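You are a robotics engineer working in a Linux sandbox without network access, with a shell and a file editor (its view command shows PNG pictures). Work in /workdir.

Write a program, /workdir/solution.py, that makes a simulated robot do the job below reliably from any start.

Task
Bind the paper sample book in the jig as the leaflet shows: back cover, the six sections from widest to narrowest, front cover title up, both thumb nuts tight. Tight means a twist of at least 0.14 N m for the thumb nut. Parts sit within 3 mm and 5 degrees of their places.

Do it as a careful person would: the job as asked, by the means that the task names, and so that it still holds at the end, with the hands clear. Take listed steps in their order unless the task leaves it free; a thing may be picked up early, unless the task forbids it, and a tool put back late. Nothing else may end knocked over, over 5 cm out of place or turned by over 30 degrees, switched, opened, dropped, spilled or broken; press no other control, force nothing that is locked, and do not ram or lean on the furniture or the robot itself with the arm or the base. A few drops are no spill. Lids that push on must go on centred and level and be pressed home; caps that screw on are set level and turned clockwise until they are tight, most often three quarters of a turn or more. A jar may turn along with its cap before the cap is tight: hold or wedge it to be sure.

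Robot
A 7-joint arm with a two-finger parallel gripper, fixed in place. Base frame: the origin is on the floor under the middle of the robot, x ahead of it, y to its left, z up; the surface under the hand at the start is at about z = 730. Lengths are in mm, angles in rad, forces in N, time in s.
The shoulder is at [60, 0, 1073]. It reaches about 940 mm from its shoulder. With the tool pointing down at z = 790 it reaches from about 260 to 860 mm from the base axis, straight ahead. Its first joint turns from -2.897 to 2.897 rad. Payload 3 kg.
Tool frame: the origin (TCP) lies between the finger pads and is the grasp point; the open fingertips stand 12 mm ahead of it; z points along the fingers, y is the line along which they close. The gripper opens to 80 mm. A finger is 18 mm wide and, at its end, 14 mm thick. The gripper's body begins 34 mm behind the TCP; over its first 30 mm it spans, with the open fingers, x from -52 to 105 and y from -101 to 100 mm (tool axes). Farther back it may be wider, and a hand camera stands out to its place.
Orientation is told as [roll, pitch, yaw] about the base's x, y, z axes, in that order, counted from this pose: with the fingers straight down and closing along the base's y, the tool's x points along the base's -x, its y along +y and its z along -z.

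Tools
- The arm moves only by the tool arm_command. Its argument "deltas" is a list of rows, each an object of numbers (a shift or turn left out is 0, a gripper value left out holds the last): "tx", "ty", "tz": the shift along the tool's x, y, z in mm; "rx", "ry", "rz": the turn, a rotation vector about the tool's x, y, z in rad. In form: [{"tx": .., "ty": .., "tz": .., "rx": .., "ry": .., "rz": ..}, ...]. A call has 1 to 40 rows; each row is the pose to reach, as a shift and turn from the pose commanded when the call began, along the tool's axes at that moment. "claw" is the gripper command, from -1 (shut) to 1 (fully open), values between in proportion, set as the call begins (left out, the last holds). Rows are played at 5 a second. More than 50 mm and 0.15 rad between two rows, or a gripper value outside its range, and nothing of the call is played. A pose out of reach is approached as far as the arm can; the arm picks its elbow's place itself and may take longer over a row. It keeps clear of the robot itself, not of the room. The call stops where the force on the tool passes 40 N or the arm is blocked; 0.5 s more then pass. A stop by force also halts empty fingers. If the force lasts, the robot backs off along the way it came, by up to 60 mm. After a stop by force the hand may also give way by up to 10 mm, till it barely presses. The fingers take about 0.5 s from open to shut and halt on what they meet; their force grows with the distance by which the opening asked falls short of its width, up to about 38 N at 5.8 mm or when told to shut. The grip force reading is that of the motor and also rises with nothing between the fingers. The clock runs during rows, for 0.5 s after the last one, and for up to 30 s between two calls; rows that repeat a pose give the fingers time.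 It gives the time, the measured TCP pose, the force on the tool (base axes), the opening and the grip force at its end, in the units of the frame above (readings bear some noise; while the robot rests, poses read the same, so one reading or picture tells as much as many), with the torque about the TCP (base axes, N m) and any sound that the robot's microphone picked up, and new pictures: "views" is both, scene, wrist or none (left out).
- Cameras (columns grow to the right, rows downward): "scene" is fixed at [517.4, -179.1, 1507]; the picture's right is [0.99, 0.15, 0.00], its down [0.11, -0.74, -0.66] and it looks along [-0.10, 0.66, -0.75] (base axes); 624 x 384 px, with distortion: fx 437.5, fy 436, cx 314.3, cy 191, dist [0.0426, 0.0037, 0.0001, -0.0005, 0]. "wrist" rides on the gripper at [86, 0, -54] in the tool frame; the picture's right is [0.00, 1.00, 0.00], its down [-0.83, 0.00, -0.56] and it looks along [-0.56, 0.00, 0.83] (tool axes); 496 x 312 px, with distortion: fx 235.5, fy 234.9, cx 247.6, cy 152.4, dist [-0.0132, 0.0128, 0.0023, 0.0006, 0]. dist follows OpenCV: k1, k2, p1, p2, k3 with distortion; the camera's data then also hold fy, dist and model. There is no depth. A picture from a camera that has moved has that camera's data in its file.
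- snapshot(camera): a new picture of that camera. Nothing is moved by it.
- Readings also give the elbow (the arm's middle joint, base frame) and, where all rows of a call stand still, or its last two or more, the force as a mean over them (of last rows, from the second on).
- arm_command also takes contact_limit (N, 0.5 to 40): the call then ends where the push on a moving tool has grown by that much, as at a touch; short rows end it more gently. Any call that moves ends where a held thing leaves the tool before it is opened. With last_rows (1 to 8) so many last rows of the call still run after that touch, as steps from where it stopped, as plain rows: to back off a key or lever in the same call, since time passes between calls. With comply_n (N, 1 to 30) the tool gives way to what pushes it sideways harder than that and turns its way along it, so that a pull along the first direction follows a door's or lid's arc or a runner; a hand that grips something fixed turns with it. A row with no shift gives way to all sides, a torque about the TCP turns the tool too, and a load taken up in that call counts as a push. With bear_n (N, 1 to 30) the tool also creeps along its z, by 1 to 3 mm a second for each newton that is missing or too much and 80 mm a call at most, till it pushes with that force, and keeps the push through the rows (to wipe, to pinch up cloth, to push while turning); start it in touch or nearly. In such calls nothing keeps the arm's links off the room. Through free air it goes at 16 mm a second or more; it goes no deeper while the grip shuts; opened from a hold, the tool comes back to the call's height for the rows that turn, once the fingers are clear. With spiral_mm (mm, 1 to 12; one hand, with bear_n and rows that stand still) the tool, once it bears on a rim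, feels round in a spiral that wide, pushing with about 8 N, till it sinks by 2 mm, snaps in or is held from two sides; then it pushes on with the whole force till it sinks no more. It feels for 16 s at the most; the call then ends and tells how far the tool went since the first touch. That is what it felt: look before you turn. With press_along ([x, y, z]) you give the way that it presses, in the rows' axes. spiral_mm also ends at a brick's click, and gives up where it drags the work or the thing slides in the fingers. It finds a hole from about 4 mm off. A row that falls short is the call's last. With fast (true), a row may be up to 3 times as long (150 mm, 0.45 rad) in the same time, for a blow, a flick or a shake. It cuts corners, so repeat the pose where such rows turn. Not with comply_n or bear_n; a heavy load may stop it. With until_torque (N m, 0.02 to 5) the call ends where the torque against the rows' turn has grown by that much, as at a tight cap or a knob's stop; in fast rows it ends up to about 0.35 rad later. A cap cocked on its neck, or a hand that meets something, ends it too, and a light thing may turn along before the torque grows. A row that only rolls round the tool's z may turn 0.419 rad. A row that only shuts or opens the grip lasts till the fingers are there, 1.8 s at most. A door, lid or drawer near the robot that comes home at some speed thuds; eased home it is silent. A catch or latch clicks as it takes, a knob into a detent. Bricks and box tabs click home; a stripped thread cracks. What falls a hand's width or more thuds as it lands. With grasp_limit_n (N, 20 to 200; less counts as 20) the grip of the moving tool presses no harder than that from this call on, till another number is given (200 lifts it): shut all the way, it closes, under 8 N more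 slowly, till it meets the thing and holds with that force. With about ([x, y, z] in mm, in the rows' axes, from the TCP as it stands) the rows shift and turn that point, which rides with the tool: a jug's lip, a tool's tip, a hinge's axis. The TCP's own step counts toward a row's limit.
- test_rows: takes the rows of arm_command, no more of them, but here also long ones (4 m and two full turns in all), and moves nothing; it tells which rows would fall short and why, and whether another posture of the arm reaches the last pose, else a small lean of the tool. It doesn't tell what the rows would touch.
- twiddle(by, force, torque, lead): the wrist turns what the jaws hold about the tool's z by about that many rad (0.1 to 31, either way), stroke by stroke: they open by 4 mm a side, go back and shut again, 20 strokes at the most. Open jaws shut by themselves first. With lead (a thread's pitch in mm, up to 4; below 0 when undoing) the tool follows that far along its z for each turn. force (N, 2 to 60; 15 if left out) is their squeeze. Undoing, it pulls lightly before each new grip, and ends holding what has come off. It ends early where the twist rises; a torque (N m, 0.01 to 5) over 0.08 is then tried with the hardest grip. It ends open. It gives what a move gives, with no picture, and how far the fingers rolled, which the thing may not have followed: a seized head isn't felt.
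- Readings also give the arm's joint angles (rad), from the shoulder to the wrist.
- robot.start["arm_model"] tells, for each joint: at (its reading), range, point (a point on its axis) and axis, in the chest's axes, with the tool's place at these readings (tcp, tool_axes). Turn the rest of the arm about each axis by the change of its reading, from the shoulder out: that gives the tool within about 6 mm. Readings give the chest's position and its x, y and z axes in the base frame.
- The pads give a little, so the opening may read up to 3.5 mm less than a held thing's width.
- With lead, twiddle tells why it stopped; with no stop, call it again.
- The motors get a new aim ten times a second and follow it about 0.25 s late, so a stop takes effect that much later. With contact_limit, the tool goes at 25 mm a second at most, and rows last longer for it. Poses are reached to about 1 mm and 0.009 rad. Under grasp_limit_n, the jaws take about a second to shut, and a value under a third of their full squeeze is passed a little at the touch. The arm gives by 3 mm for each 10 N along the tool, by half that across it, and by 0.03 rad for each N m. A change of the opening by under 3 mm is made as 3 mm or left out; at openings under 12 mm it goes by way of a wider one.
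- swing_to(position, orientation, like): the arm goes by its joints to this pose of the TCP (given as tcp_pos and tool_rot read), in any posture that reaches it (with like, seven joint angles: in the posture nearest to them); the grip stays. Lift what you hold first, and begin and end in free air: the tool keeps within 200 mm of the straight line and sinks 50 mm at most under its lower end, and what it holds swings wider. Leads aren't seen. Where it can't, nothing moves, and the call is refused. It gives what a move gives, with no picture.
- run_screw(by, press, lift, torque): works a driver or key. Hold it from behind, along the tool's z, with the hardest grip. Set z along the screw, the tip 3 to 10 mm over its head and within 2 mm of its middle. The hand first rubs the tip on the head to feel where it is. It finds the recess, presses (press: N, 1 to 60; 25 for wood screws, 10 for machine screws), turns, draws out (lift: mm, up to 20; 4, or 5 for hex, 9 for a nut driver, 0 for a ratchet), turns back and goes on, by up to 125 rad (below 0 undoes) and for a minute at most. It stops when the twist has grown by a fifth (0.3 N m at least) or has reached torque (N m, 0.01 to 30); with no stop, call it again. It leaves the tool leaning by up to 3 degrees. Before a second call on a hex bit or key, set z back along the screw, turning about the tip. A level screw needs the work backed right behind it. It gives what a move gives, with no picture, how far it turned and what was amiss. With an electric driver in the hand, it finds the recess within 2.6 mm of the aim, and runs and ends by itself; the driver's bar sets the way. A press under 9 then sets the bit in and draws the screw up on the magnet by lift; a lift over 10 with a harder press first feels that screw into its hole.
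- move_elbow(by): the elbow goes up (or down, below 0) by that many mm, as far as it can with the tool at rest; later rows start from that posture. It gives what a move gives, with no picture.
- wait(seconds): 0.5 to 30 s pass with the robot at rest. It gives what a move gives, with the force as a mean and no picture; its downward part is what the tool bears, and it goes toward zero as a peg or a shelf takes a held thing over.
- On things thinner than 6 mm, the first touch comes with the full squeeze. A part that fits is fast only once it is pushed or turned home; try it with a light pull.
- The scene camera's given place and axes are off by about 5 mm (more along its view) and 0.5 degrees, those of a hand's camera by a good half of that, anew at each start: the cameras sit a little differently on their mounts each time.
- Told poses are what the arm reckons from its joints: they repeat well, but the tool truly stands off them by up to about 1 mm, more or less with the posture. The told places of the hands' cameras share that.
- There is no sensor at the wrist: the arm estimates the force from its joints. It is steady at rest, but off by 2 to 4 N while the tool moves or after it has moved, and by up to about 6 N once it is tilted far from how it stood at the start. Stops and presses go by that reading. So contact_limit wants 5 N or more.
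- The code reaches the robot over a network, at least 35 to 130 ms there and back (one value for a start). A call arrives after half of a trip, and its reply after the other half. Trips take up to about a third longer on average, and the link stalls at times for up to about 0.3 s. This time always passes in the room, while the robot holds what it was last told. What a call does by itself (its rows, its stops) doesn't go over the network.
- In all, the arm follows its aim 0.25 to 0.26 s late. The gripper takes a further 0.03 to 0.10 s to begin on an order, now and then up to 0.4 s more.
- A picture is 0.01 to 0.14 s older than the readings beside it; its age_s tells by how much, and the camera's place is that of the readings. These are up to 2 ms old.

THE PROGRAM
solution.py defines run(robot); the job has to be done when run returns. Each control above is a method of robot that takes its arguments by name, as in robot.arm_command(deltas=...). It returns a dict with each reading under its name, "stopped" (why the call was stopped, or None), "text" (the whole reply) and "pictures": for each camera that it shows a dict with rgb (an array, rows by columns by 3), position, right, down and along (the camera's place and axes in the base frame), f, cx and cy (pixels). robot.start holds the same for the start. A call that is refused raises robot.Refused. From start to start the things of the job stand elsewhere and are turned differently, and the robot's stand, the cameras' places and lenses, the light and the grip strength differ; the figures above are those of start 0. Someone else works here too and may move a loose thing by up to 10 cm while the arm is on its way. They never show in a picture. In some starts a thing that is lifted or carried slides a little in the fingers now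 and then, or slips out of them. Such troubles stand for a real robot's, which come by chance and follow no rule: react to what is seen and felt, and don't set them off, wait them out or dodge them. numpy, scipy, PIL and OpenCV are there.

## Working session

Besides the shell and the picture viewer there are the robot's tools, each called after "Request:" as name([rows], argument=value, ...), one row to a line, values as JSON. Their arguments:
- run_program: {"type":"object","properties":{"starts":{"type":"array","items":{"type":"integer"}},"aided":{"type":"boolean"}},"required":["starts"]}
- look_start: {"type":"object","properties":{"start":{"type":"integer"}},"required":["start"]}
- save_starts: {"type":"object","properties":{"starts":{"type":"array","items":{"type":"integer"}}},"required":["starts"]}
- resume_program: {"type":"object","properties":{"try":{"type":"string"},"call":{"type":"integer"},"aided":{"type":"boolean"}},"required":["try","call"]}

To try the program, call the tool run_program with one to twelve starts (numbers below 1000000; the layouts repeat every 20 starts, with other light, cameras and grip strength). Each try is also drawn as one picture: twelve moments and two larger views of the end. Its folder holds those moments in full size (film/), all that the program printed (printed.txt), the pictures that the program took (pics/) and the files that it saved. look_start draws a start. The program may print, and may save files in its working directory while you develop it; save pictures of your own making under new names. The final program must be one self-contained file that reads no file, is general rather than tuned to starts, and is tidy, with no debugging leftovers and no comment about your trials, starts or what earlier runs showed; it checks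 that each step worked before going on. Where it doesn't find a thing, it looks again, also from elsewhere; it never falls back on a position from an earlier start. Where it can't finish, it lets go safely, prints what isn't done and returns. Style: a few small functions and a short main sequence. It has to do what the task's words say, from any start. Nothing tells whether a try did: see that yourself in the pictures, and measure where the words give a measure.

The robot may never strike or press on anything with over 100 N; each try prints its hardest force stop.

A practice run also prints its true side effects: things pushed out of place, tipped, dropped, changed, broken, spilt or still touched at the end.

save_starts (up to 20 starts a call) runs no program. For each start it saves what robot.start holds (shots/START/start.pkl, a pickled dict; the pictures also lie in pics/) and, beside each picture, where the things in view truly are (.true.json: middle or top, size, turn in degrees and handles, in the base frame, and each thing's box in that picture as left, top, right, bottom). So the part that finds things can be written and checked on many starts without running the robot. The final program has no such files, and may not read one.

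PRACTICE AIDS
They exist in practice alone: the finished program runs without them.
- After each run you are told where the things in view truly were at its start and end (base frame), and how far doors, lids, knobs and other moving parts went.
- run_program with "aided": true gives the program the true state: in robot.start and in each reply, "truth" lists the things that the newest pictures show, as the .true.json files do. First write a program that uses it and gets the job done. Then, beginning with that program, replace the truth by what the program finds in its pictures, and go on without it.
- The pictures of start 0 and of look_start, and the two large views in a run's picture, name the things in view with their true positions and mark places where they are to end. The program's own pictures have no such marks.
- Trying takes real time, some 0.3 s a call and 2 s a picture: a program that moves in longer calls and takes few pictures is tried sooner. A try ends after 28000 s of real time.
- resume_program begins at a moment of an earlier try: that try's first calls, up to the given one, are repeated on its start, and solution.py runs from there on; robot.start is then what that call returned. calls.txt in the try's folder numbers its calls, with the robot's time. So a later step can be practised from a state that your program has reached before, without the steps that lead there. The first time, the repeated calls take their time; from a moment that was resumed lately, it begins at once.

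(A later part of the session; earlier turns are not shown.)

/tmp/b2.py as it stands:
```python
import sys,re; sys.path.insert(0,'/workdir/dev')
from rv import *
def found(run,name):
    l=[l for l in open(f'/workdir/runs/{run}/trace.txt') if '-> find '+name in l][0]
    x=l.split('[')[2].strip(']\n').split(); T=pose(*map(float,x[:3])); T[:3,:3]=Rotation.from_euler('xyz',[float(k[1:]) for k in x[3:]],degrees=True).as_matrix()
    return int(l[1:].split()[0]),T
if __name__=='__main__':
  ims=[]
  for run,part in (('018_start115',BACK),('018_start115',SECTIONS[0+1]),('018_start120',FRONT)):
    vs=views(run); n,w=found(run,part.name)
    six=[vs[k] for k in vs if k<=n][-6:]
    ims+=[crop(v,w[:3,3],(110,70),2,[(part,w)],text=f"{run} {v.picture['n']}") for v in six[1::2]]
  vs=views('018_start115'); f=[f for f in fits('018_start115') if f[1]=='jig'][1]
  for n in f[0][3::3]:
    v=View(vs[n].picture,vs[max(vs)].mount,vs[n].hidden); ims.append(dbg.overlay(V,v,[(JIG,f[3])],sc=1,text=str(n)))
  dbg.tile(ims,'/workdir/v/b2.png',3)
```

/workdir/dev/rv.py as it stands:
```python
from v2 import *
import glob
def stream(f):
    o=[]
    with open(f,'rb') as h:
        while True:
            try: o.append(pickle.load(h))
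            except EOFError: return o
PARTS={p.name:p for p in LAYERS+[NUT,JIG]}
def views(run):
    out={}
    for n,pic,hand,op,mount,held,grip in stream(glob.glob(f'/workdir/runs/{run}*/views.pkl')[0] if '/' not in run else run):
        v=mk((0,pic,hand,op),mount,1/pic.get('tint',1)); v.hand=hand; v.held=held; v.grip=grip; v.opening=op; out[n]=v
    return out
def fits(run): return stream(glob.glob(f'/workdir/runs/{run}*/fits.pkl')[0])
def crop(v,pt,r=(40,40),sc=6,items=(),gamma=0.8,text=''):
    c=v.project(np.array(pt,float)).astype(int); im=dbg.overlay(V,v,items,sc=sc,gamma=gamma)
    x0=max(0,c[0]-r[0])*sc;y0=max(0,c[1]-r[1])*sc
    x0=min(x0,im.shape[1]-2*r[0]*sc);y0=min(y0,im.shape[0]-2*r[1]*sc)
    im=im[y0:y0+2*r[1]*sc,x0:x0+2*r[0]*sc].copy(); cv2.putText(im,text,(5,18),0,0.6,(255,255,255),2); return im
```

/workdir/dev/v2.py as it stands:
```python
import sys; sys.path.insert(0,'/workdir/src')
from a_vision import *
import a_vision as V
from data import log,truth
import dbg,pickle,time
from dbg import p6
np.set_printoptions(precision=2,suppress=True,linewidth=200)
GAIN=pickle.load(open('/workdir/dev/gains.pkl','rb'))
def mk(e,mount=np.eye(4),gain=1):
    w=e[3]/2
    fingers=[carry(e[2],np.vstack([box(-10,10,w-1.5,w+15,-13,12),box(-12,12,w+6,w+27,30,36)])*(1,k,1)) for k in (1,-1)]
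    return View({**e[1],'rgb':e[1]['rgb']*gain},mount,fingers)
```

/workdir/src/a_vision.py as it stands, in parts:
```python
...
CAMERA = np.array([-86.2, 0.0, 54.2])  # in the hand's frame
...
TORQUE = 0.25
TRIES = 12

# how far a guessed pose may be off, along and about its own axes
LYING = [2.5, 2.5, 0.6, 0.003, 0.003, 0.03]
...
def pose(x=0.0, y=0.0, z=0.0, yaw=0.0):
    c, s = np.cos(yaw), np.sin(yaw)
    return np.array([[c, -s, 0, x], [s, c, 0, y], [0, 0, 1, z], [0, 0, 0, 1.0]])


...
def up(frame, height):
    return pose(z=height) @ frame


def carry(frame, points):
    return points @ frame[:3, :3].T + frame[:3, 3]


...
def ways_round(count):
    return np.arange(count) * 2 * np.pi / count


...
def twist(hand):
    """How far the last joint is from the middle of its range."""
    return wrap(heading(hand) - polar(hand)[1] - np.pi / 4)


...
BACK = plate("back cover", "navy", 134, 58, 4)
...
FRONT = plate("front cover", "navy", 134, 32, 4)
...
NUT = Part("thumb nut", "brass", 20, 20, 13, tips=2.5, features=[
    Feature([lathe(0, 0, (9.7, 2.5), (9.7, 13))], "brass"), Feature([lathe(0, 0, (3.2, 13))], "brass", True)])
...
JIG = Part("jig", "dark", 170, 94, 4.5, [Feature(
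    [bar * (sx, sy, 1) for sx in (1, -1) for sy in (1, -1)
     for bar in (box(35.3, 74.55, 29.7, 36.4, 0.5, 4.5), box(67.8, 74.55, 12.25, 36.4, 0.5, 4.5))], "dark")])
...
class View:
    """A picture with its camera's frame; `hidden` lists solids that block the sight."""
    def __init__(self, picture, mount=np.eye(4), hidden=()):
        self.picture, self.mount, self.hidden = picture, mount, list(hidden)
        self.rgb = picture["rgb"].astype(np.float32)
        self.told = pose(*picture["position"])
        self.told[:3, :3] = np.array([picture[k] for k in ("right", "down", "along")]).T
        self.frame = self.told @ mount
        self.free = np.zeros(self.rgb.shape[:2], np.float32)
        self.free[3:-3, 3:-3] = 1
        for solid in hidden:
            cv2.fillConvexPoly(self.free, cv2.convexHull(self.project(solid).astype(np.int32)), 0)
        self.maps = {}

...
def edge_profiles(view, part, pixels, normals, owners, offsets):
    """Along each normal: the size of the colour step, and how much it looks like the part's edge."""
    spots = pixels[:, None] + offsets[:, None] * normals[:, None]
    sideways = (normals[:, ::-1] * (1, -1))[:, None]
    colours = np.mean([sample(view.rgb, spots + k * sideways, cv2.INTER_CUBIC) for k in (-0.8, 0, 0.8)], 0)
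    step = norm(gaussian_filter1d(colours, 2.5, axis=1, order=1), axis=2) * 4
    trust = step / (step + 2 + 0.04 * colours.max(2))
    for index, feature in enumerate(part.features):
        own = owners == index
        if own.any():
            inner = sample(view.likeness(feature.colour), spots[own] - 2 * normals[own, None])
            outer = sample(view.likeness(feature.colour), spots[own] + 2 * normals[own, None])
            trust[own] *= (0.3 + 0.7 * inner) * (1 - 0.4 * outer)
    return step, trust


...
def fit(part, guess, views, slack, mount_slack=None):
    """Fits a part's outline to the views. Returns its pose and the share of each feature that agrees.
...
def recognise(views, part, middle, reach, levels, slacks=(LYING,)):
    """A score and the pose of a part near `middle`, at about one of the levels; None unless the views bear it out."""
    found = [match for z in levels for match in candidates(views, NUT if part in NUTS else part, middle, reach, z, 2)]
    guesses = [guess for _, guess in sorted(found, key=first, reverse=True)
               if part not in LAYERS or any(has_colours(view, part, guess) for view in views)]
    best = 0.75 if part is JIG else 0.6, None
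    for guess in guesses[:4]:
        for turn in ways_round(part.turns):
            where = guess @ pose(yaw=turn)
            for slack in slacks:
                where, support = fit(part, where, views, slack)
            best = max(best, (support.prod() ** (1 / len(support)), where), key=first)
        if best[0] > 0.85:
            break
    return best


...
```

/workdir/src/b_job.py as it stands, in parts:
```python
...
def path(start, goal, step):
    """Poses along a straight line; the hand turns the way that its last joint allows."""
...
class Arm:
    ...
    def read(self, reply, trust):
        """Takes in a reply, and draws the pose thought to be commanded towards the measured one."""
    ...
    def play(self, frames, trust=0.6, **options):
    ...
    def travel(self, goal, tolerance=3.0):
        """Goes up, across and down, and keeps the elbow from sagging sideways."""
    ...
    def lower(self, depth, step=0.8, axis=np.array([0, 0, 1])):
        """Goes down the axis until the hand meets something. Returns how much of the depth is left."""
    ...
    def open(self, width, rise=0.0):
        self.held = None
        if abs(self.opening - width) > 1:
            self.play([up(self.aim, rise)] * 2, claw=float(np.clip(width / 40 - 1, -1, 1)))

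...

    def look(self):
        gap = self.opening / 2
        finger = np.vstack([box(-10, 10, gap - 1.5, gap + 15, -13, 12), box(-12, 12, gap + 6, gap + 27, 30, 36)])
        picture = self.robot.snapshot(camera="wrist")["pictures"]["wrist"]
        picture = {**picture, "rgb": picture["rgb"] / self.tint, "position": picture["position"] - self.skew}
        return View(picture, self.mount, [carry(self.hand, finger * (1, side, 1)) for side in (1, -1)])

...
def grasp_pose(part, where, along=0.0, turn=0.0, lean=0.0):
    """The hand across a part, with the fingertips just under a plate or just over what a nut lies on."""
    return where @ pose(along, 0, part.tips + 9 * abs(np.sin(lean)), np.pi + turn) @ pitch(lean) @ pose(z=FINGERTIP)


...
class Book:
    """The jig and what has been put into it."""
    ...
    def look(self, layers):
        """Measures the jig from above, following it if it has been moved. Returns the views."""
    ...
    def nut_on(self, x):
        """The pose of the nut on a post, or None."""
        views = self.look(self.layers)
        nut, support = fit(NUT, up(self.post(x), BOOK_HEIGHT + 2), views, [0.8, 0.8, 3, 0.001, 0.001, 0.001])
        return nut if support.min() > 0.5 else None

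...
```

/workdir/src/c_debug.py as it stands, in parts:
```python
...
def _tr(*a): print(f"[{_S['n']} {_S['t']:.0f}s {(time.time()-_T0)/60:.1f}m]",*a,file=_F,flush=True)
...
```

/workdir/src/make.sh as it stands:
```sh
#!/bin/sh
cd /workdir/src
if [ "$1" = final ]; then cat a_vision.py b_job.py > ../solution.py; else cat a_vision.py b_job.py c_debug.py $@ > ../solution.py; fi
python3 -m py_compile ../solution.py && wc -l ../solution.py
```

View /workdir/v/b2.png

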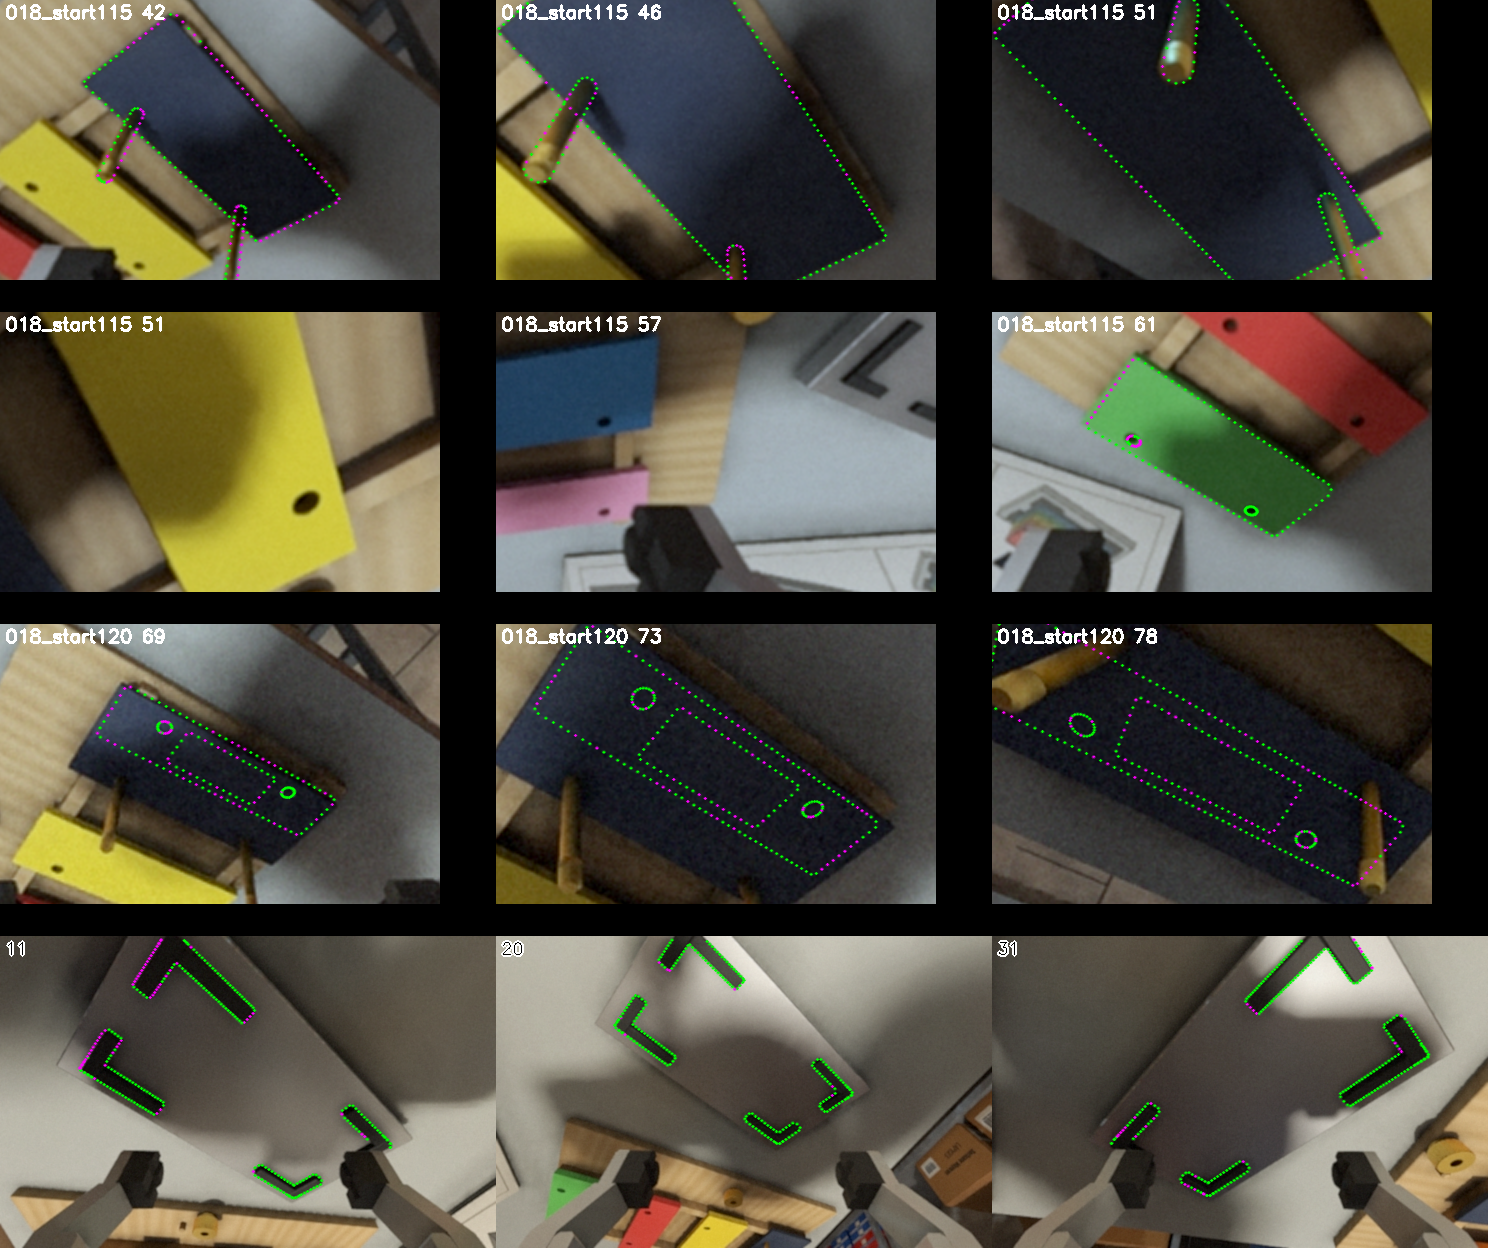

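```bash
cd /workdir/dev; cat > /tmp/m1.py <<'E'
import sys,re; sys.path.insert(0,'/workdir/dev')
from rv import *
for run in ('018_start115','018_start127','018_start121','018_start119'):
    vs=views(run)
    print(run,' '.join(f"{n}:{norm(v.picture['position']-carry(v.hand,CAMERA)):.1f}/{v.picture.get('age_s',-1):.2f}" for n,v in vs.items()))
print([k for k in v.picture])
vs=views('018_start115'); f=[f for f in fits('018_start115') if f[1]=='jig'][1]
for n in f[0]:
    v=View(vs[n].picture,vs[max(vs)].mount,vs[n].hidden); w,s=fit(JIG,f[3],[v],[3,3,3,.01,.01,.02]); print(n,p6(v.told)[:22],p6(inv(f[3])@w),s)
E
python3 /tmp/m1.py; sed -n 1,14p ../runs/018_start115/calls.txt | cut -c1-150
```

```text
018_start115 2:0.6/0.12 4:0.7/0.12 6:0.6/0.13 8:0.4/0.11 11:0.6/0.12 14:0.6/0.11 17:0.2/0.12 20:0.2/0.12 24:0.4/0.12 27:0.4/0.10 31:0.6/0.11 34:0.2/0.11 36:0.8/0.11 38:1.0/0.12 40:0.6/0.12 42:0.5/0.11 44:0.5/0.13 46:0.4/0.12 48:0.4/0.12 51:0.5/0.11 54:0.5/0.12 57:0.5/0.13 59:0.7/0.12 61:0.7/0.12 63:0.4/0.11 65:0.4/0.12 67:0.4/0.13 69:0.3/0.10 71:0.5/0.10 73:0.2/0.10 75:0.4/0.12 77:0.3/0.11 79:0.5/0.12 81:0.2/0.11 83:0.9/0.12 85:0.7/0.12 87:0.5/0.12 89:0.2/0.13 91:0.7/0.13 93:0.6/0.12 95:0.6/0.11 97:0.5/0.12
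018_start127 2:0.3/0.11 4:1.0/0.09 6:0.6/0.12 8:0.3/0.11 11:0.6/0.10 14:0.5/0.12 17:0.6/0.12 20:0.4/0.10 24:0.6/0.10 27:0.5/0.10 31:0.6/0.11 34:0.5/0.12 36:0.9/0.12 38:0.1/0.12 40:1.3/0.10 42:1.0/0.12 44:1.1/0.11 46:0.7/0.10 48:0.4/0.12 50:0.4/0.12 52:0.6/0.11 54:0.4/0.10 56:0.2/0.12 58:0.7/0.12 60:0.9/0.11 62:1.1/0.12 64:0.8/0.12 66:0.4/0.12 68:0.3/0.12 70:1.1/0.11 72:0.4/0.11 74:0.3/0.11 76:0.5/0.11 78:0.4/0.12 80:0.4/0.10 82:0.1/0.10 84:0.3/0.12 86:0.2/0.11
018_start121 2:0.2/0.02 4:1.0/0.03 6:0.8/0.03 8:0.6/0.01 11:0.3/0.03 14:0.4/0.05 17:0.6/0.05 20:0.4/0.04 23:0.4/0.02 26:0.6/0.04 30:0.3/0.04 33:0.2/0.03 35:0.1/0.02 37:0.3/0.01 39:0.3/0.02 41:0.2/0.02 43:0.4/0.02 45:0.5/0.01 47:0.6/0.04 49:0.2/0.03 51:1.1/0.04 53:0.8/0.04 55:0.8/0.03 57:0.5/0.03 59:0.3/0.03 61:0.2/0.03 63:0.6/0.03 65:0.4/0.04 67:0.3/0.03 69:0.3/0.04 71:0.4/0.03 73:0.8/0.03 75:0.6/0.02 77:0.3/0.02
018_start119 2:0.3/0.08 4:0.4/0.08 6:0.5/0.08 8:0.6/0.09 11:0.5/0.09 14:0.4/0.08 17:0.6/0.07 20:0.4/0.08 23:0.2/0.07 26:0.4/0.09 30:0.2/0.08 33:0.3/0.08 35:0.4/0.08 37:0.3/0.09 39:0.2/0.07 41:0.4/0.09 43:0.4/0.09 45:0.2/0.07 47:0.3/0.09 49:0.3/0.09 51:0.3/0.08 53:0.4/0.07 55:0.7/0.07 57:0.2/0.07 59:0.9/0.10 61:0.7/0.07 63:0.5/0.08 65:0.7/0.08 67:0.3/0.08 69:0.6/0.07 71:0.6/0.10 73:0.7/0.07 75:0.5/0.07 77:0.1/0.08
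1 2.5 s arm_command
2 2.6 s snapshot
3 6.5 s arm_command
4 6.5 s snapshot
5 7.6 s arm_command
6 7.6 s snapshot
7 11.7 s arm_command
8 11.7 s snapshot
9 12.5 s arm_command
10 13.4 s arm_command
11 13.5 s snapshot
12 14.7 s arm_command
13 17.8 s arm_command
14 17.8 s snapshotTraceback (most recent call last):
  File "/tmp/m1.py", line 6, in <module>
    print([k for k in v.picture])
                      ^
NameError: name 'v' is not defined. Did you mean: 'V'?
```

```bash
cd /workdir/src; python3 - <<'E'
b=open('b_job.py').read(); a=open('a_vision.py').read()
def sub(s,old,new):
    assert s.count(old)==1,(s.count(old),old)
    return s.replace(old,new)
b=sub(b,'''    def look(self):
        gap''','''    def look(self):
        """A wrist view, taken once the arm has come to rest."""
        self.read(self.robot.wait(seconds=0.5), 0)
        gap''')
a=sub(a,'''        self.told = pose(*picture["position"])
''','''        self.grain = np.median(norm(self.rgb - cv2.GaussianBlur(self.rgb, (0, 0), 1), axis=2)[::3, ::3])
        self.told = pose(*picture["position"])
''')
a=sub(a,'''    trust = step / (step + 2 + 0.04 * colours.max(2))
''','''    clear = np.maximum(step - GRAIN[0] * view.grain, 0)
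    trust = clear / (clear + GRAIN[1] + 0.04 * colours.max(2))
''')
a=sub(a,"TRIES = 12\n","TRIES = 12\nGRAIN = [0.0, 2]\n")
open('b_job.py','w').write(b); open('a_vision.py','w').write(a)
E
cd ../dev; cat > /tmp/g1.py <<'E'
import sys,re; sys.path.insert(0,'/workdir/dev'); sys.path.insert(0,'/tmp')
from rv import *
from b2 import found
KS=[(0,2),(0.3,1.5),(0.5,1.0),(0.8,1.0)]
for run in sorted(glob.glob('/workdir/runs/01[78]_*'))[int(sys.argv[1])::2]:
    run=run.split('/')[-1]; vs=views(run); row=[]
    n,w=found(run,'back cover'); two=[vs[k] for k in vs if k<=n and 880<vs[k].hand[2,3]<900][-2:]
    for k in KS:
        V.GRAIN[:]=k
        t=fit(BACK,w,two,LYING)[1]
        f=max((fit(FRONT,w@pose(0,y,0,a),two,LYING)[1].prod()**(1/3)) for y in (-13,13) for a in (0,np.pi))
        row.append(f'{t[0]:.2f} {t[1]:.2f} f{f:.2f}')
    print(run[4:],f'g{two[0].grain:.1f}',' | '.join(row),flush=True)
E
python3 /tmp/g1.py 0 > /tmp/g0.txt & python3 /tmp/g1.py 1 > /tmp/g1.txt; wait; cat /tmp/g0.txt /tmp/g1.txt | sort
```

```text
start101 g2.0 0.79 0.87 f0.59 | 0.80 0.89 f0.52 | 0.80 0.89 f0.47 | 0.80 0.88 f0.40
start101 g2.0 0.84 0.76 f0.57 | 0.86 0.77 f0.52 | 0.86 0.76 f0.48 | 0.85 0.76 f0.37
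start102 g2.9 0.89 0.90 f0.66 | 0.89 0.89 f0.56 | 0.89 0.89 f0.51 | 0.88 0.89 f0.42
start103 g2.2 0.79 0.81 f0.57 | 0.78 0.81 f0.47 | 0.78 0.81 f0.43 | 0.78 0.79 f0.37
start104 g1.4 0.77 0.67 f0.42 | 0.78 0.69 f0.41 | 0.78 0.72 f0.41 | 0.78 0.70 f0.35
start105 g1.4 0.79 0.88 f0.40 | 0.79 0.90 f0.39 | 0.79 0.91 f0.39 | 0.79 0.90 f0.32
start106 g1.0 0.80 0.64 f0.33 | 0.80 0.69 f0.33 | 0.80 0.68 f0.33 | 0.80 0.68 f0.31
start108 g1.1 0.72 0.72 f0.37 | 0.72 0.73 f0.35 | 0.73 0.77 f0.36 | 0.74 0.75 f0.18
start108 g1.1 0.80 0.71 f0.31 | 0.80 0.73 f0.26 | 0.81 0.74 f0.28 | 0.81 0.73 f0.21
start109 g1.6 0.91 0.82 f0.46 | 0.91 0.83 f0.42 | 0.91 0.83 f0.42 | 0.91 0.84 f0.34
start110 g1.3 0.85 0.90 f0.34 | 0.85 0.90 f0.34 | 0.85 0.91 f0.34 | 0.85 0.91 f0.23
start111 g1.6 0.84 0.90 f0.46 | 0.83 0.91 f0.40 | 0.84 0.91 f0.39 | 0.83 0.92 f0.30
start112 g2.1 0.86 0.86 f0.55 | 0.87 0.85 f0.49 | 0.86 0.86 f0.47 | 0.87 0.85 f0.38
start113 g1.8 0.90 0.89 f0.54 | 0.90 0.89 f0.45 | 0.90 0.89 f0.44 | 0.91 0.89 f0.35
start114 g1.1 0.83 0.83 f0.38 | 0.83 0.84 f0.37 | 0.83 0.83 f0.37 | 0.83 0.83 f0.33
start115 g1.7 0.70 0.58 f0.56 | 0.69 0.59 f0.50 | 0.68 0.63 f0.48 | 0.70 0.60 f0.35
start116 g1.0 0.71 0.58 f0.37 | 0.73 0.61 f0.36 | 0.74 0.63 f0.37 | 0.73 0.62 f0.33
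start117 g1.1 0.74 0.78 f0.33 | 0.73 0.79 f0.33 | 0.75 0.79 f0.34 | 0.74 0.78 f0.28
start118 g1.2 0.83 0.87 f0.44 | 0.82 0.87 f0.43 | 0.82 0.88 f0.44 | 0.82 0.87 f0.37
start119 g1.6 0.75 0.60 f0.47 | 0.76 0.60 f0.42 | 0.76 0.62 f0.41 | 0.76 0.60 f0.30
start120 g2.8 0.85 0.83 f0.68 | 0.85 0.83 f0.57 | 0.85 0.85 f0.53 | 0.81 0.82 f0.38
start121 g1.0 0.85 0.85 f0.33 | 0.85 0.87 f0.33 | 0.86 0.87 f0.33 | 0.86 0.87 f0.31
start127 g1.3 0.77 0.85 f0.39 | 0.77 0.86 f0.36 | 0.77 0.87 f0.38 | 0.77 0.86 f0.29
start47 g1.6 0.83 0.82 f0.45 | 0.84 0.83 f0.41 | 0.84 0.82 f0.38 | 0.84 0.81 f0.28
```

```bash
cd /workdir/src; python3 - <<'E'
a=open('a_vision.py').read()
def sub(s,old,new):
    assert s.count(old)==1,(s.count(old),old)
    return s.replace(old,new)
a=sub(a,'''step - GRAIN[0] * view.grain, 0)
    trust = clear / (clear + GRAIN[1] + 0.04''','''step - 0.8 * view.grain, 0)
    trust = clear / (clear + 1 + 0.04''')
a=sub(a,"GRAIN = [0.0, 2]\n","")
a=sub(a,"best = 0.75 if part is JIG else 0.6, None","best = 0.72 if part is JIG else 0.55, None")
open('a_vision.py','w').write(a)
E
cat > ../dev/margins.py <<'E'
import sys,glob,re,collections,numpy as np
D=collections.defaultdict(list)
for f in sorted(g for p in sys.argv[1:] for g in glob.glob(f'/workdir/runs/{p}*/trace.txt')):
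    run=f.split('/')[-2]; ctx=None; buf=[]
    for l in open(f):
        t=l.split('] ',1)[1].rstrip()
        m=re.match(r'(holds|align|pick|draw|sink|fasten|find|lay|take|calibrate)\b',t)
        if m: ctx=m.group(1); buf=[]
        m=re.match(r'  fit (\w+).*\[([^\]]*)\]$',t)
        if m:
            s=[float(x) for x in m.group(2).split()]; k=m.group(1); k=k if k in('jig','back','front','thumb','posts') else 'section'
            if ctx=='holds': buf.append((k,s))
            elif ctx: D[ctx,k].append((round(min(s),2),round(np.mean(s),2),run))
        if '-> holds' in t:
            if 'True' in t:
                for k,s in buf: D['holds',k].append((s[0],round(np.mean(s),2),run))
            ctx='after'
for k,v in sorted(D.items()):
    a=np.array([x[:2] for x in v]); v.sort()
    print(k,len(v),'min: p50 %.2f p10 %.2f'%tuple(np.percentile(a[:,0],[50,10])),'mean: p10 %.2f'%np.percentile(a[:,1],10),' '.join(f'{x[0]}/{x[1]}@{x[2][1:3]}_{x[2][9:]}' for x in v[:4]))
E
python3 ../dev/margins.py 013 014 016_start58
```

```text
('align', 'back') 37 min: p50 0.77 p10 0.63 mean: p10 0.76 0.49/0.7@16_58 0.53/0.75@16_58 0.63/0.74@13_25 0.63/0.76@13_33
('align', 'front') 20 min: p50 0.86 p10 0.65 mean: p10 0.86 0.58/0.85@13_25 0.62/0.86@14_25 0.65/0.83@14_33 0.65/0.87@14_25
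('align', 'jig') 235 min: p50 1.00 p10 0.97 mean: p10 0.97 0.53/0.53@13_25 0.54/0.54@13_25 0.56/0.56@13_25 0.86/0.86@14_35
('align', 'posts') 38 min: p50 0.83 p10 0.55 mean: p10 0.55 0.0/0.0@13_25 0.05/0.05@13_20 0.2/0.2@13_25 0.42/0.42@13_25
('align', 'section') 159 min: p50 0.98 p10 0.90 mean: p10 0.94 0.55/0.56@13_25 0.59/0.62@14_35 0.67/0.74@14_25 0.79/0.89@13_20
('align', 'thumb') 59 min: p50 0.67 p10 0.14 mean: p10 0.17 0.02/0.1@13_25 0.07/0.1@13_25 0.08/0.1@13_25 0.08/0.14@13_25
('draw', 'back') 1 min: p50 0.88 p10 0.88 mean: p10 0.93 0.88/0.93@16_58
('draw', 'section') 47 min: p50 0.97 p10 0.79 mean: p10 0.89 0.07/0.2@13_35 0.67/0.81@14_33 0.67/0.84@14_35 0.69/0.84@16_58
('find', 'back') 9 min: p50 0.79 p10 0.69 mean: p10 0.80 0.67/0.78@13_25 0.7/0.8@13_20 0.7/0.8@13_37 0.75/0.82@13_33
('find', 'front') 6 min: p50 0.93 p10 0.89 mean: p10 0.95 0.87/0.96@13_20 0.9/0.96@13_28 0.91/0.95@13_28 0.94/0.98@13_25
('find', 'jig') 14 min: p50 0.97 p10 0.89 mean: p10 0.89 0.26/0.26@13_28 0.87/0.87@13_20 0.95/0.95@14_35 0.96/0.96@14_37
('find', 'section') 36 min: p50 0.93 p10 0.81 mean: p10 0.90 0.77/0.88@13_25 0.8/0.9@13_20 0.81/0.9@13_25 0.81/0.9@13_28
('find', 'thumb') 16 min: p50 0.82 p10 0.75 mean: p10 0.88 0.71/0.84@13_25 0.75/0.88@13_25 0.75/0.88@13_25 0.79/0.9@13_25
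('holds', 'back') 24 min: p50 0.87 p10 0.79 mean: p10 0.79 0.69/0.5@13_25 0.78/0.79@13_35 0.79/0.79@13_20 0.8/0.81@13_35
('holds', 'front') 8 min: p50 0.88 p10 0.85 mean: p10 0.79 0.84/0.78@13_20 0.85/0.82@14_33 0.86/0.8@13_28 0.87/0.86@13_30
('holds', 'jig') 79 min: p50 0.99 p10 0.94 mean: p10 0.94 0.85/0.85@13_28 0.88/0.88@13_25 0.88/0.88@13_25 0.93/0.93@13_20
('holds', 'section') 59 min: p50 0.92 p10 0.79 mean: p10 0.72 0.7/0.64@14_25 0.71/0.69@14_33 0.72/0.72@13_25 0.74/0.74@14_35
('pick', 'back') 23 min: p50 0.80 p10 0.69 mean: p10 0.78 0.63/0.78@14_33 0.64/0.75@14_25 0.69/0.78@14_25 0.69/0.78@14_37
('pick', 'front') 3 min: p50 0.87 p10 0.85 mean: p10 0.95 0.85/0.95@14_35 0.87/0.96@14_33 0.91/0.97@14_25
('pick', 'jig') 3 min: p50 0.99 p10 0.97 mean: p10 0.97 0.96/0.96@14_35 0.99/0.99@14_25 0.99/0.99@14_33
('pick', 'section') 49 min: p50 0.93 p10 0.75 mean: p10 0.86 0.6/0.74@14_35 0.69/0.84@14_25 0.71/0.86@14_35 0.71/0.86@14_35
('pick', 'thumb') 9 min: p50 0.79 p10 0.10 mean: p10 0.14 0.02/0.08@14_33 0.12/0.15@14_25 0.14/0.16@14_35 0.68/0.84@14_33
('sink', 'back') 17 min: p50 0.76 p10 0.64 mean: p10 0.77 0.61/0.72@13_26 0.61/0.77@16_58 0.66/0.78@13_33 0.67/0.78@14_25
('sink', 'front') 11 min: p50 0.48 p10 0.33 mean: p10 0.77 0.31/0.75@13_28 0.33/0.77@13_25 0.4/0.79@13_25 0.42/0.79@14_25
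('sink', 'section') 84 min: p50 0.67 p10 0.52 mean: p10 0.74 0.4/0.7@14_33 0.44/0.71@14_33 0.46/0.73@14_25 0.48/0.74@14_35
```

```bash
cd /workdir/src; cat > check.py <<'E'
_fasten=Book.fasten
def _check(s,x):
    _fasten(s,x)
    if len(s.nuts)<2: return
    arm=s.arm
    def yaw(nut):
        T=arm.robot.snapshot(camera='scene').get('truth') or []
        T=[(t['yaw'],t['centre'][2]) for t in T if 'nut' in t['name'] and norm(nut[:2,3]-t['centre'][:2])<10]+[t['yaw'] for t in T if 'jig' in t['name']]
        return T
    for x in s.nuts:
        nut=s.nut_on(x); _tr('CHECK before',[(t['yaw'],t['centre']) for t in _S['truth'] if 'nut' in t['name'] or 'jig' in t['name']])
        nut=min((nut@pose(yaw=y) for y in ways_round(4)),key=lambda n:abs(twist(grasp_pose(NUT,n))))
        arm.travel(up(grasp_pose(NUT,nut),14),1); arm.open(30); arm.lower(13,2)
        arm.play([arm.aim]*2,claw=-1.0,grasp_limit_n=200)
        base=arm.robot.wait(seconds=0.5)['wrist_torque'][2]; log=[]
        for i in range(14):
            r=arm.robot.arm_command(deltas=[{'rz':0.008}]); t=arm.robot.wait(seconds=0.5)['wrist_torque'][2]-base; log.append(round(t,3))
            if abs(t)>0.15: break
        arm.read(r,1); _tr('CHECK torque',log); arm.open(30)
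        s.nut_on(x); _tr('CHECK after',[(t['yaw'],t['centre']) for t in _S['truth'] if 'nut' in t['name'] or 'jig' in t['name']])
Book.fasten=_check
E
./make.sh check.py
```

```text
1265 ../solution.py
```

Request:
run_program(starts=[115,127,120,119], aided=true)

```text
start 115: the program ran to its end; ended at 1230 s after 681 calls; force stops 0; side effects: none; picture: runs/019_start115/film.png
truly, at the start (base frame, mm): binding jig middle [386.0, 553.0, 739.0], turned -164.0 degrees; back cover middle [121.0, 675.0, 775.0], turned -59.0 degrees; blue paper section middle [578.0, 417.0, 752.0], turned -40.0 degrees; green paper section middle [322.0, 796.0, 752.0], turned -59.0 degrees; yellow paper section middle [194.0, 719.0, 752.0], turned -59.0 degrees; orange paper section middle [484.0, 305.0, 752.0], turned -40.0 degrees; pink paper section middle [629.0, 478.0, 752.0], turned -40.0 degrees; red paper section middle [257.0, 757.0, 752.0], turned -59.0 degrees; front cover middle [529.0, 359.0, 751.0], turned -40.0 degrees; thumb nut middle [253.0, 642.0, 745.0], turned -59.0 degrees; thumb nut middle [472.0, 460.0, 745.0], turned -147.0 degrees
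truly, at the end (base frame, mm): binding jig middle [386.0, 553.0, 739.0], turned -164.0 degrees; back cover middle [386.0, 553.0, 770.0], turned 16.0 degrees; blue paper section middle [385.0, 553.0, 751.0], turned 16.0 degrees; green paper section middle [384.0, 556.0, 757.0], turned 16.0 degrees; yellow paper section middle [384.0, 558.0, 763.0], turned 16.0 degrees; orange paper section middle [384.0, 560.0, 769.0], turned 16.0 degrees; pink paper section middle [383.0, 562.0, 775.0], turned 16.0 degrees; red paper section middle [383.0, 564.0, 781.0], turned 16.0 degrees; front cover middle [382.0, 566.0, 786.0], turned 16.0 degrees; thumb nut middle [419.0, 583.0, 794.0], turned -55.0 degrees; thumb nut middle [342.0, 561.0, 794.0], turned -111.0 degrees; right paper board middle [541.0, 404.0, 739.0], turned -40.0 degrees; left paper board middle [234.0, 717.0, 739.0], turned -59.0 degrees; sample book leaflet middle [585.0, 767.0, 863.0], turned -44.0 degrees
Setback: the thumb nut slipped out of the fingers
Setback: the fingers can't get down beside the thumb nut
The book is bound.

start 127: the program ran to its end; ended at 1082 s after 595 calls; force stops 0; side effects: none; picture: runs/019_start127/film.png
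truly, at the start (base frame, mm): binding jig middle [495.0, 537.0, 739.0], turned -45.0 degrees; back cover middle [251.0, 623.0, 775.0], turned -37.0 degrees; blue paper section middle [694.0, 391.0, 752.0], turned -49.0 degrees; green paper section middle [391.0, 812.0, 752.0], turned -37.0 degrees; yellow paper section middle [302.0, 691.0, 752.0], turned -37.0 degrees; orange paper section middle [583.0, 295.0, 752.0], turned -49.0 degrees; pink paper section middle [754.0, 443.0, 752.0], turned -49.0 degrees; red paper section middle [346.0, 751.0, 752.0], turned -37.0 degrees; front cover middle [636.0, 341.0, 751.0], turned -49.0 degrees; thumb nut middle [386.0, 643.0, 745.0], turned -37.0 degrees; thumb nut middle [590.0, 428.0, 745.0], turned -49.0 degrees; right paper board middle [655.0, 383.0, 739.0], turned -49.0 degrees
truly, at the end (base frame, mm): binding jig middle [495.0, 537.0, 739.0], turned -45.0 degrees; back cover middle [495.0, 537.0, 770.0], turned -45.0 degrees; blue paper section middle [495.0, 538.0, 751.0], turned -45.0 degrees; green paper section middle [497.0, 539.0, 757.0], turned -46.0 degrees; yellow paper section middle [498.0, 540.0, 763.0], turned -46.0 degrees; orange paper section middle [500.0, 542.0, 769.0], turned -46.0 degrees; pink paper section middle [501.0, 543.0, 775.0], turned -46.0 degrees; red paper section middle [503.0, 545.0, 781.0], turned -46.0 degrees; front cover middle [504.0, 546.0, 786.0], turned -45.0 degrees; thumb nut middle [537.0, 523.0, 794.0], turned -74.0 degrees; thumb nut middle [481.0, 580.0, 794.0], turned -58.0 degrees; left paper board middle [337.0, 704.0, 739.0], turned -37.0 degrees; right paper board middle [655.0, 383.0, 739.0], turned -49.0 degrees; sample book leaflet middle [696.0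, 739.0, 863.0], turned -45.0 degrees
The book is bound.

start 120: the program ran to its end; ended at 1069 s after 607 calls; force stops 0; side effects: none; picture: runs/019_start120/film.png
truly, at the start (base frame, mm): binding jig middle [402.0, 504.0, 739.0], turned 128.0 degrees; back cover middle [134.0, 593.0, 775.0], turned -45.0 degrees; blue paper section middle [597.0, 322.0, 752.0], turned -39.0 degrees; green paper section middle [300.0, 759.0, 752.0], turned -45.0 degrees; yellow paper section middle [194.0, 653.0, 752.0], turned -45.0 degrees; orange paper section middle [505.0, 209.0, 752.0], turned -39.0 degrees; pink paper section middle [648.0, 384.0, 752.0], turned -39.0 degrees; red paper section middle [246.0, 706.0, 752.0], turned -45.0 degrees; front cover middle [549.0, 263.0, 751.0], turned -39.0 degrees; thumb nut middle [269.0, 593.0, 745.0], turned -45.0 degrees; thumb nut middle [489.0, 341.0, 745.0], turned -39.0 degrees; right paper board middle [560.0, 309.0, 739.0], turned -39.0 degrees; left paper board middle [230.0, 661.0, 739.0], turned -45.0 degrees; sample book leaflet middle [532.0, 739.0, 863.0], turned -47.0 degrees
truly, at the end (base frame, mm): binding jig middle [402.0, 504.0, 739.0], turned 128.0 degrees; back cover middle [402.0, 504.0, 770.0], turned -52.0 degrees; blue paper section middle [403.0, 504.0, 751.0], turned -52.0 degrees; green paper section middle [405.0, 506.0, 757.0], turned -53.0 degrees; yellow paper section middle [407.0, 506.0, 763.0], turned -52.0 degrees; orange paper section middle [408.0, 507.0, 769.0], turned -52.0 degrees; pink paper section middle [409.0, 509.0, 775.0], turned -52.0 degrees; red paper section middle [411.0, 511.0, 781.0], turned -52.0 degrees; front cover middle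 [413.0, 512.0, 786.0], turned -53.0 degrees; thumb nut middle [443.0, 484.0, 794.0], turned -95.0 degrees; thumb nut middle [394.0, 548.0, 794.0], turned -55.0 degrees; left paper board middle [230.0, 661.0, 739.0], turned -45.0 degrees; sample book leaflet middle [532.0, 739.0, 863.0], turned -47.0 degrees; right paper board middle [560.0, 309.0, 739.0], turned -39.0 degrees
Setback: the red section slipped out of the fingers
The book is bound.

start 119: the program ran to its end; ended at 1561 s after 657 calls; force stops 0; side effects: none; picture: runs/019_start119/film.png
truly, at the start (base frame, mm): binding jig middle [381.0, 537.0, 739.0], turned -121.0 degrees; back cover middle [108.0, 635.0, 775.0], turned -42.0 degrees; blue paper section middle [570.0, 372.0, 752.0], turned -55.0 degrees; green paper section middle [265.0, 810.0, 752.0], turned -42.0 degrees; yellow paper section middle [165.0, 698.0, 752.0], turned -42.0 degrees; orange paper section middle [450.0, 289.0, 752.0], turned -55.0 degrees; pink paper section middle [636.0, 418.0, 752.0], turned -55.0 degrees; red paper section middle [215.0, 753.0, 752.0], turned -42.0 degrees; front cover middle [507.0, 329.0, 751.0], turned -55.0 degrees; thumb nut middle [263.0, 644.0, 745.0], turned -142.0 degrees; thumb nut middle [471.0, 421.0, 745.0], turned -55.0 degrees; left paper board middle [201.0, 708.0, 739.0], turned -42.0 degrees; right paper board middle [530.0, 369.0, 739.0], turned -55.0 degrees
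truly, at the end (base frame, mm): binding jig middle [381.0, 537.0, 739.0], turned -121.0 degrees; back cover middle [381.0, 538.0, 770.0], turned -121.0 degrees; blue paper section middle [382.0, 537.0, 751.0], turned -121.0 degrees; green paper section middle [384.0, 536.0, 757.0], turned -121.0 degrees; yellow paper section middle [385.0, 535.0, 763.0], turned -121.0 degrees; orange paper section middle [387.0, 534.0, 769.0], turned -121.0 degrees; pink paper section middle [389.0, 533.0, 775.0], turned -121.0 degrees; red paper section middle [390.0, 532.0, 781.0], turned -121.0 degrees; front cover middle [392.0, 531.0, 786.0], turned -121.0 degrees; thumb nut middle [377.0, 493.0, 794.0], turned -174.0 degrees; thumb nut middle [419.0, 561.0, 794.0], turned -50.0 degrees; sample book leaflet middle [555.0, 739.0, 863.0], turned -45.0 degrees; left paper board middle [201.0, 708.0, 739.0], turned -42.0 degrees; right paper board middle [530.0, 369.0, 739.0], turned -55.0 degrees
The book is bound.
```

```bash
cd /workdir/runs; for d in 019_*; do echo == $d; grep -hE "CHECK|!!|look_around|40 N" $d/trace.txt | cut -c1-190 | head -14; done; python3 ../dev/margins.py 019
```

```text
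== 019_start115
[9 10s 0.7m] look_around
[524 849s 74.6m] look_around
[545 919s 77.4m]   !! in pick the fingers can't get down beside the thumb nut
[545 919s 77.4m]   !! in take the fingers can't get down beside the thumb nut
[602 1147s 97.1m] CHECK before [(-164.0, [386.0, 553.0, 739.0]), (-55.0, [419.0, 583.0, 794.0]), (-107.0, [342.0, 561.0, 794.0])]
[630 1177s 101.2m] CHECK torque [0.0, 0.0, 0.09, 0.02, 0.04, -0.05, -0.05, 0.11, -0.06, 0.05, 0.15]
[639 1187s 101.6m] CHECK after [(-164.0, [386.0, 553.0, 739.0]), (-55.0, [419.0, 583.0, 794.0]), (-111.0, [342.0, 561.0, 794.0])]
[645 1191s 101.8m] CHECK before [(-164.0, [386.0, 553.0, 739.0]), (-55.0, [419.0, 583.0, 794.0]), (-111.0, [342.0, 561.0, 794.0])]
[671 1219s 106.0m] CHECK torque [0.06, 0.02, -0.04, -0.05, -0.05, -0.03, -0.06, -0.14, -0.12, -0.19]
[680 1229s 106.4m] CHECK after [(-164.0, [386.0, 553.0, 739.0]), (-55.0, [419.0, 583.0, 794.0]), (-111.0, [342.0, 561.0, 794.0])]
== 019_start119
[9 10s 0.7m] look_around
[508 784s 69.6m] look_around
[610 1514s 133.2m] CHECK before [(-121.0, [381.0, 537.0, 739.0]), (-174.0, [377.0, 493.0, 794.0]), (-50.0, [419.0, 561.0, 794.0])]
[620 1526s 134.0m] CHECK torque [0.02, 0.15]
[629 1534s 134.4m] CHECK after [(-121.0, [381.0, 537.0, 739.0]), (-174.0, [377.0, 493.0, 794.0]), (-50.0, [419.0, 561.0, 794.0])]
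[635 1538s 134.5m] CHECK before [(-121.0, [381.0, 537.0, 739.0]), (-174.0, [377.0, 493.0, 794.0]), (-50.0, [419.0, 561.0, 794.0])]
[647 1551s 135.5m] CHECK torque [0.0, 0.1, 0.17]
[656 1559s 135.8m] CHECK after [(-121.0, [381.0, 537.0, 739.0]), (-174.0, [377.0, 493.0, 794.0]), (-50.0, [419.0, 561.0, 794.0])]
== 019_start120
[9 11s 0.7m] look_around
[350 455s 33.2m]   !! in lay the red section slipped out of the fingers
[364 468s 34.1m] look_around
[536 999s 87.0m] CHECK before [(128.0, [402.0, 504.0, 739.0]), (-94.0, [443.0, 485.0, 794.0]), (-55.0, [393.0, 547.0, 794.0])]
[548 1014s 88.6m] CHECK torque [0.07, 0.13, 0.22]
[557 1022s 88.9m] CHECK after [(128.0, [402.0, 504.0, 739.0]), (-95.0, [443.0, 484.0, 794.0]), (-55.0, [394.0, 548.0, 794.0])]
[563 1026s 89.1m] CHECK before [(128.0, [402.0, 504.0, 739.0]), (-95.0, [443.0, 484.0, 794.0]), (-55.0, [394.0, 548.0, 794.0])]
[597 1060s 94.2m] CHECK torque [0.0, -0.02, 0.09, 0.07, 0.08, 0.03, -0.1, 0.07, 0.13, 0.11, 0.13, 0.06, 0.12, 0.14]
[606 1068s 94.6m] CHECK after [(128.0, [402.0, 504.0, 739.0]), (-95.0, [443.0, 484.0, 794.0]), (-55.0, [394.0, 548.0, 794.0])]
== 019_start127
[9 11s 0.7m] look_around
[528 1013s 88.3m] CHECK before [(-45.0, [495.0, 537.0, 739.0]), (-73.0, [537.0, 524.0, 794.0]), (-57.0, [480.0, 580.0, 794.0])]
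[562 1048s 92.9m] CHECK torque [0.06, 0.02, -0.05, -0.01, 0.07, 0.05, 0.08, 0.08, 0.03, 0.04, 0.03, -0.02, -0.08, -0.02]
[571 1057s 93.3m] CHECK after [(-45.0, [495.0, 537.0, 739.0]), (-74.0, [537.0, 523.0, 794.0]), (-57.0, [480.0, 580.0, 794.0])]
[577 1063s 93.5m] CHECK before [(-45.0, [495.0, 537.0, 739.0]), (-74.0, [537.0, 523.0, 794.0]), (-57.0, [480.0, 580.0, 794.0])]
[585 1073s 94.3m] CHECK torque [0.16]
[594 1080s 94.6m] CHECK after [(-45.0, [495.0, 537.0, 739.0]), (-74.0, [537.0, 523.0, 794.0]), (-58.0, [481.0, 580.0, 794.0])]
('align', 'back') 11 min: p50 0.67 p10 0.55 mean: p10 0.68 0.47/0.68@19_127 0.55/0.66@19_119 0.56/0.75@19_119 0.58/0.76@19_127
('align', 'front') 9 min: p50 0.85 p10 0.62 mean: p10 0.86 0.6/0.86@19_115 0.62/0.85@19_115 0.83/0.93@19_119 0.85/0.93@19_120
('align', 'jig') 109 min: p50 1.00 p10 0.99 mean: p10 0.99 0.89/0.89@19_115 0.9/0.9@19_115 0.95/0.95@19_119 0.96/0.96@19_119
('align', 'posts') 24 min: p50 0.83 p10 0.75 mean: p10 0.75 0.67/0.67@19_115 0.75/0.75@19_115 0.75/0.75@19_115 0.75/0.75@19_120
('align', 'section') 63 min: p50 0.96 p10 0.85 mean: p10 0.92 0.83/0.9@19_119 0.83/0.91@19_119 0.83/0.91@19_119 0.85/0.91@19_119
('align', 'thumb') 50 min: p50 0.71 p10 0.62 mean: p10 0.77 0.42/0.71@19_115 0.46/0.73@19_115 0.54/0.77@19_127 0.58/0.79@19_120
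('draw', 'section') 15 min: p50 0.96 p10 0.94 mean: p10 0.97 0.85/0.9@19_120 0.93/0.97@19_127 0.95/0.98@19_115 0.95/0.98@19_115
('find', 'jig') 8 min: p50 0.97 p10 0.96 mean: p10 0.96 0.96/0.96@19_115 0.96/0.96@19_115 0.96/0.96@19_119 0.96/0.96@19_119
('holds', 'back') 8 min: p50 0.89 p10 0.86 mean: p10 0.80 0.84/0.81@19_115 0.87/0.82@19_115 0.88/0.86@19_120 0.88/0.86@19_120
('holds', 'front') 4 min: p50 0.94 p10 0.92 mean: p10 0.81 0.91/0.84@19_119 0.94/0.8@19_120 0.95/0.82@19_115 0.96/0.87@19_127
('holds', 'jig') 32 min: p50 0.99 p10 0.95 mean: p10 0.95 0.9/0.9@19_115 0.94/0.94@19_115 0.95/0.95@19_119 0.95/0.95@19_119
('holds', 'section') 24 min: p50 0.89 p10 0.81 mean: p10 0.71 0.64/0.71@19_120 0.7/0.7@19_115 0.8/0.74@19_119 0.82/0.77@19_127
('pick', 'back') 4 min: p50 0.75 p10 0.62 mean: p10 0.76 0.57/0.73@19_115 0.75/0.82@19_119 0.75/0.82@19_120 0.9/0.91@19_127
('pick', 'front') 4 min: p50 0.93 p10 0.86 mean: p10 0.95 0.84/0.95@19_120 0.9/0.96@19_115 0.95/0.97@19_127 0.96/0.97@19_119
('pick', 'jig') 2 min: p50 0.98 p10 0.98 mean: p10 0.98 0.98/0.98@19_115 0.98/0.98@19_115
('pick', 'section') 25 min: p50 0.92 p10 0.82 mean: p10 0.91 0.71/0.86@19_115 0.8/0.9@19_120 0.82/0.91@19_115 0.83/0.92@19_115
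('pick', 'thumb') 12 min: p50 0.77 p10 0.14 mean: p10 0.21 0.05/0.14@19_115 0.08/0.08@19_115 0.68/0.82@19_115 0.71/0.86@19_119
('sink', 'back') 4 min: p50 0.70 p10 0.64 mean: p10 0.74 0.62/0.73@19_115 0.7/0.77@19_119 0.71/0.78@19_120 0.85/0.86@19_127
('sink', 'front') 5 min: p50 0.50 p10 0.34 mean: p10 0.71 0.33/0.74@19_120 0.35/0.69@19_119 0.5/0.77@19_119 0.52/0.84@19_115
('sink', 'section') 25 min: p50 0.65 p10 0.50 mean: p10 0.74 0.29/0.63@19_115 0.5/0.74@19_115 0.5/0.74@19_115 0.5/0.74@19_119
```

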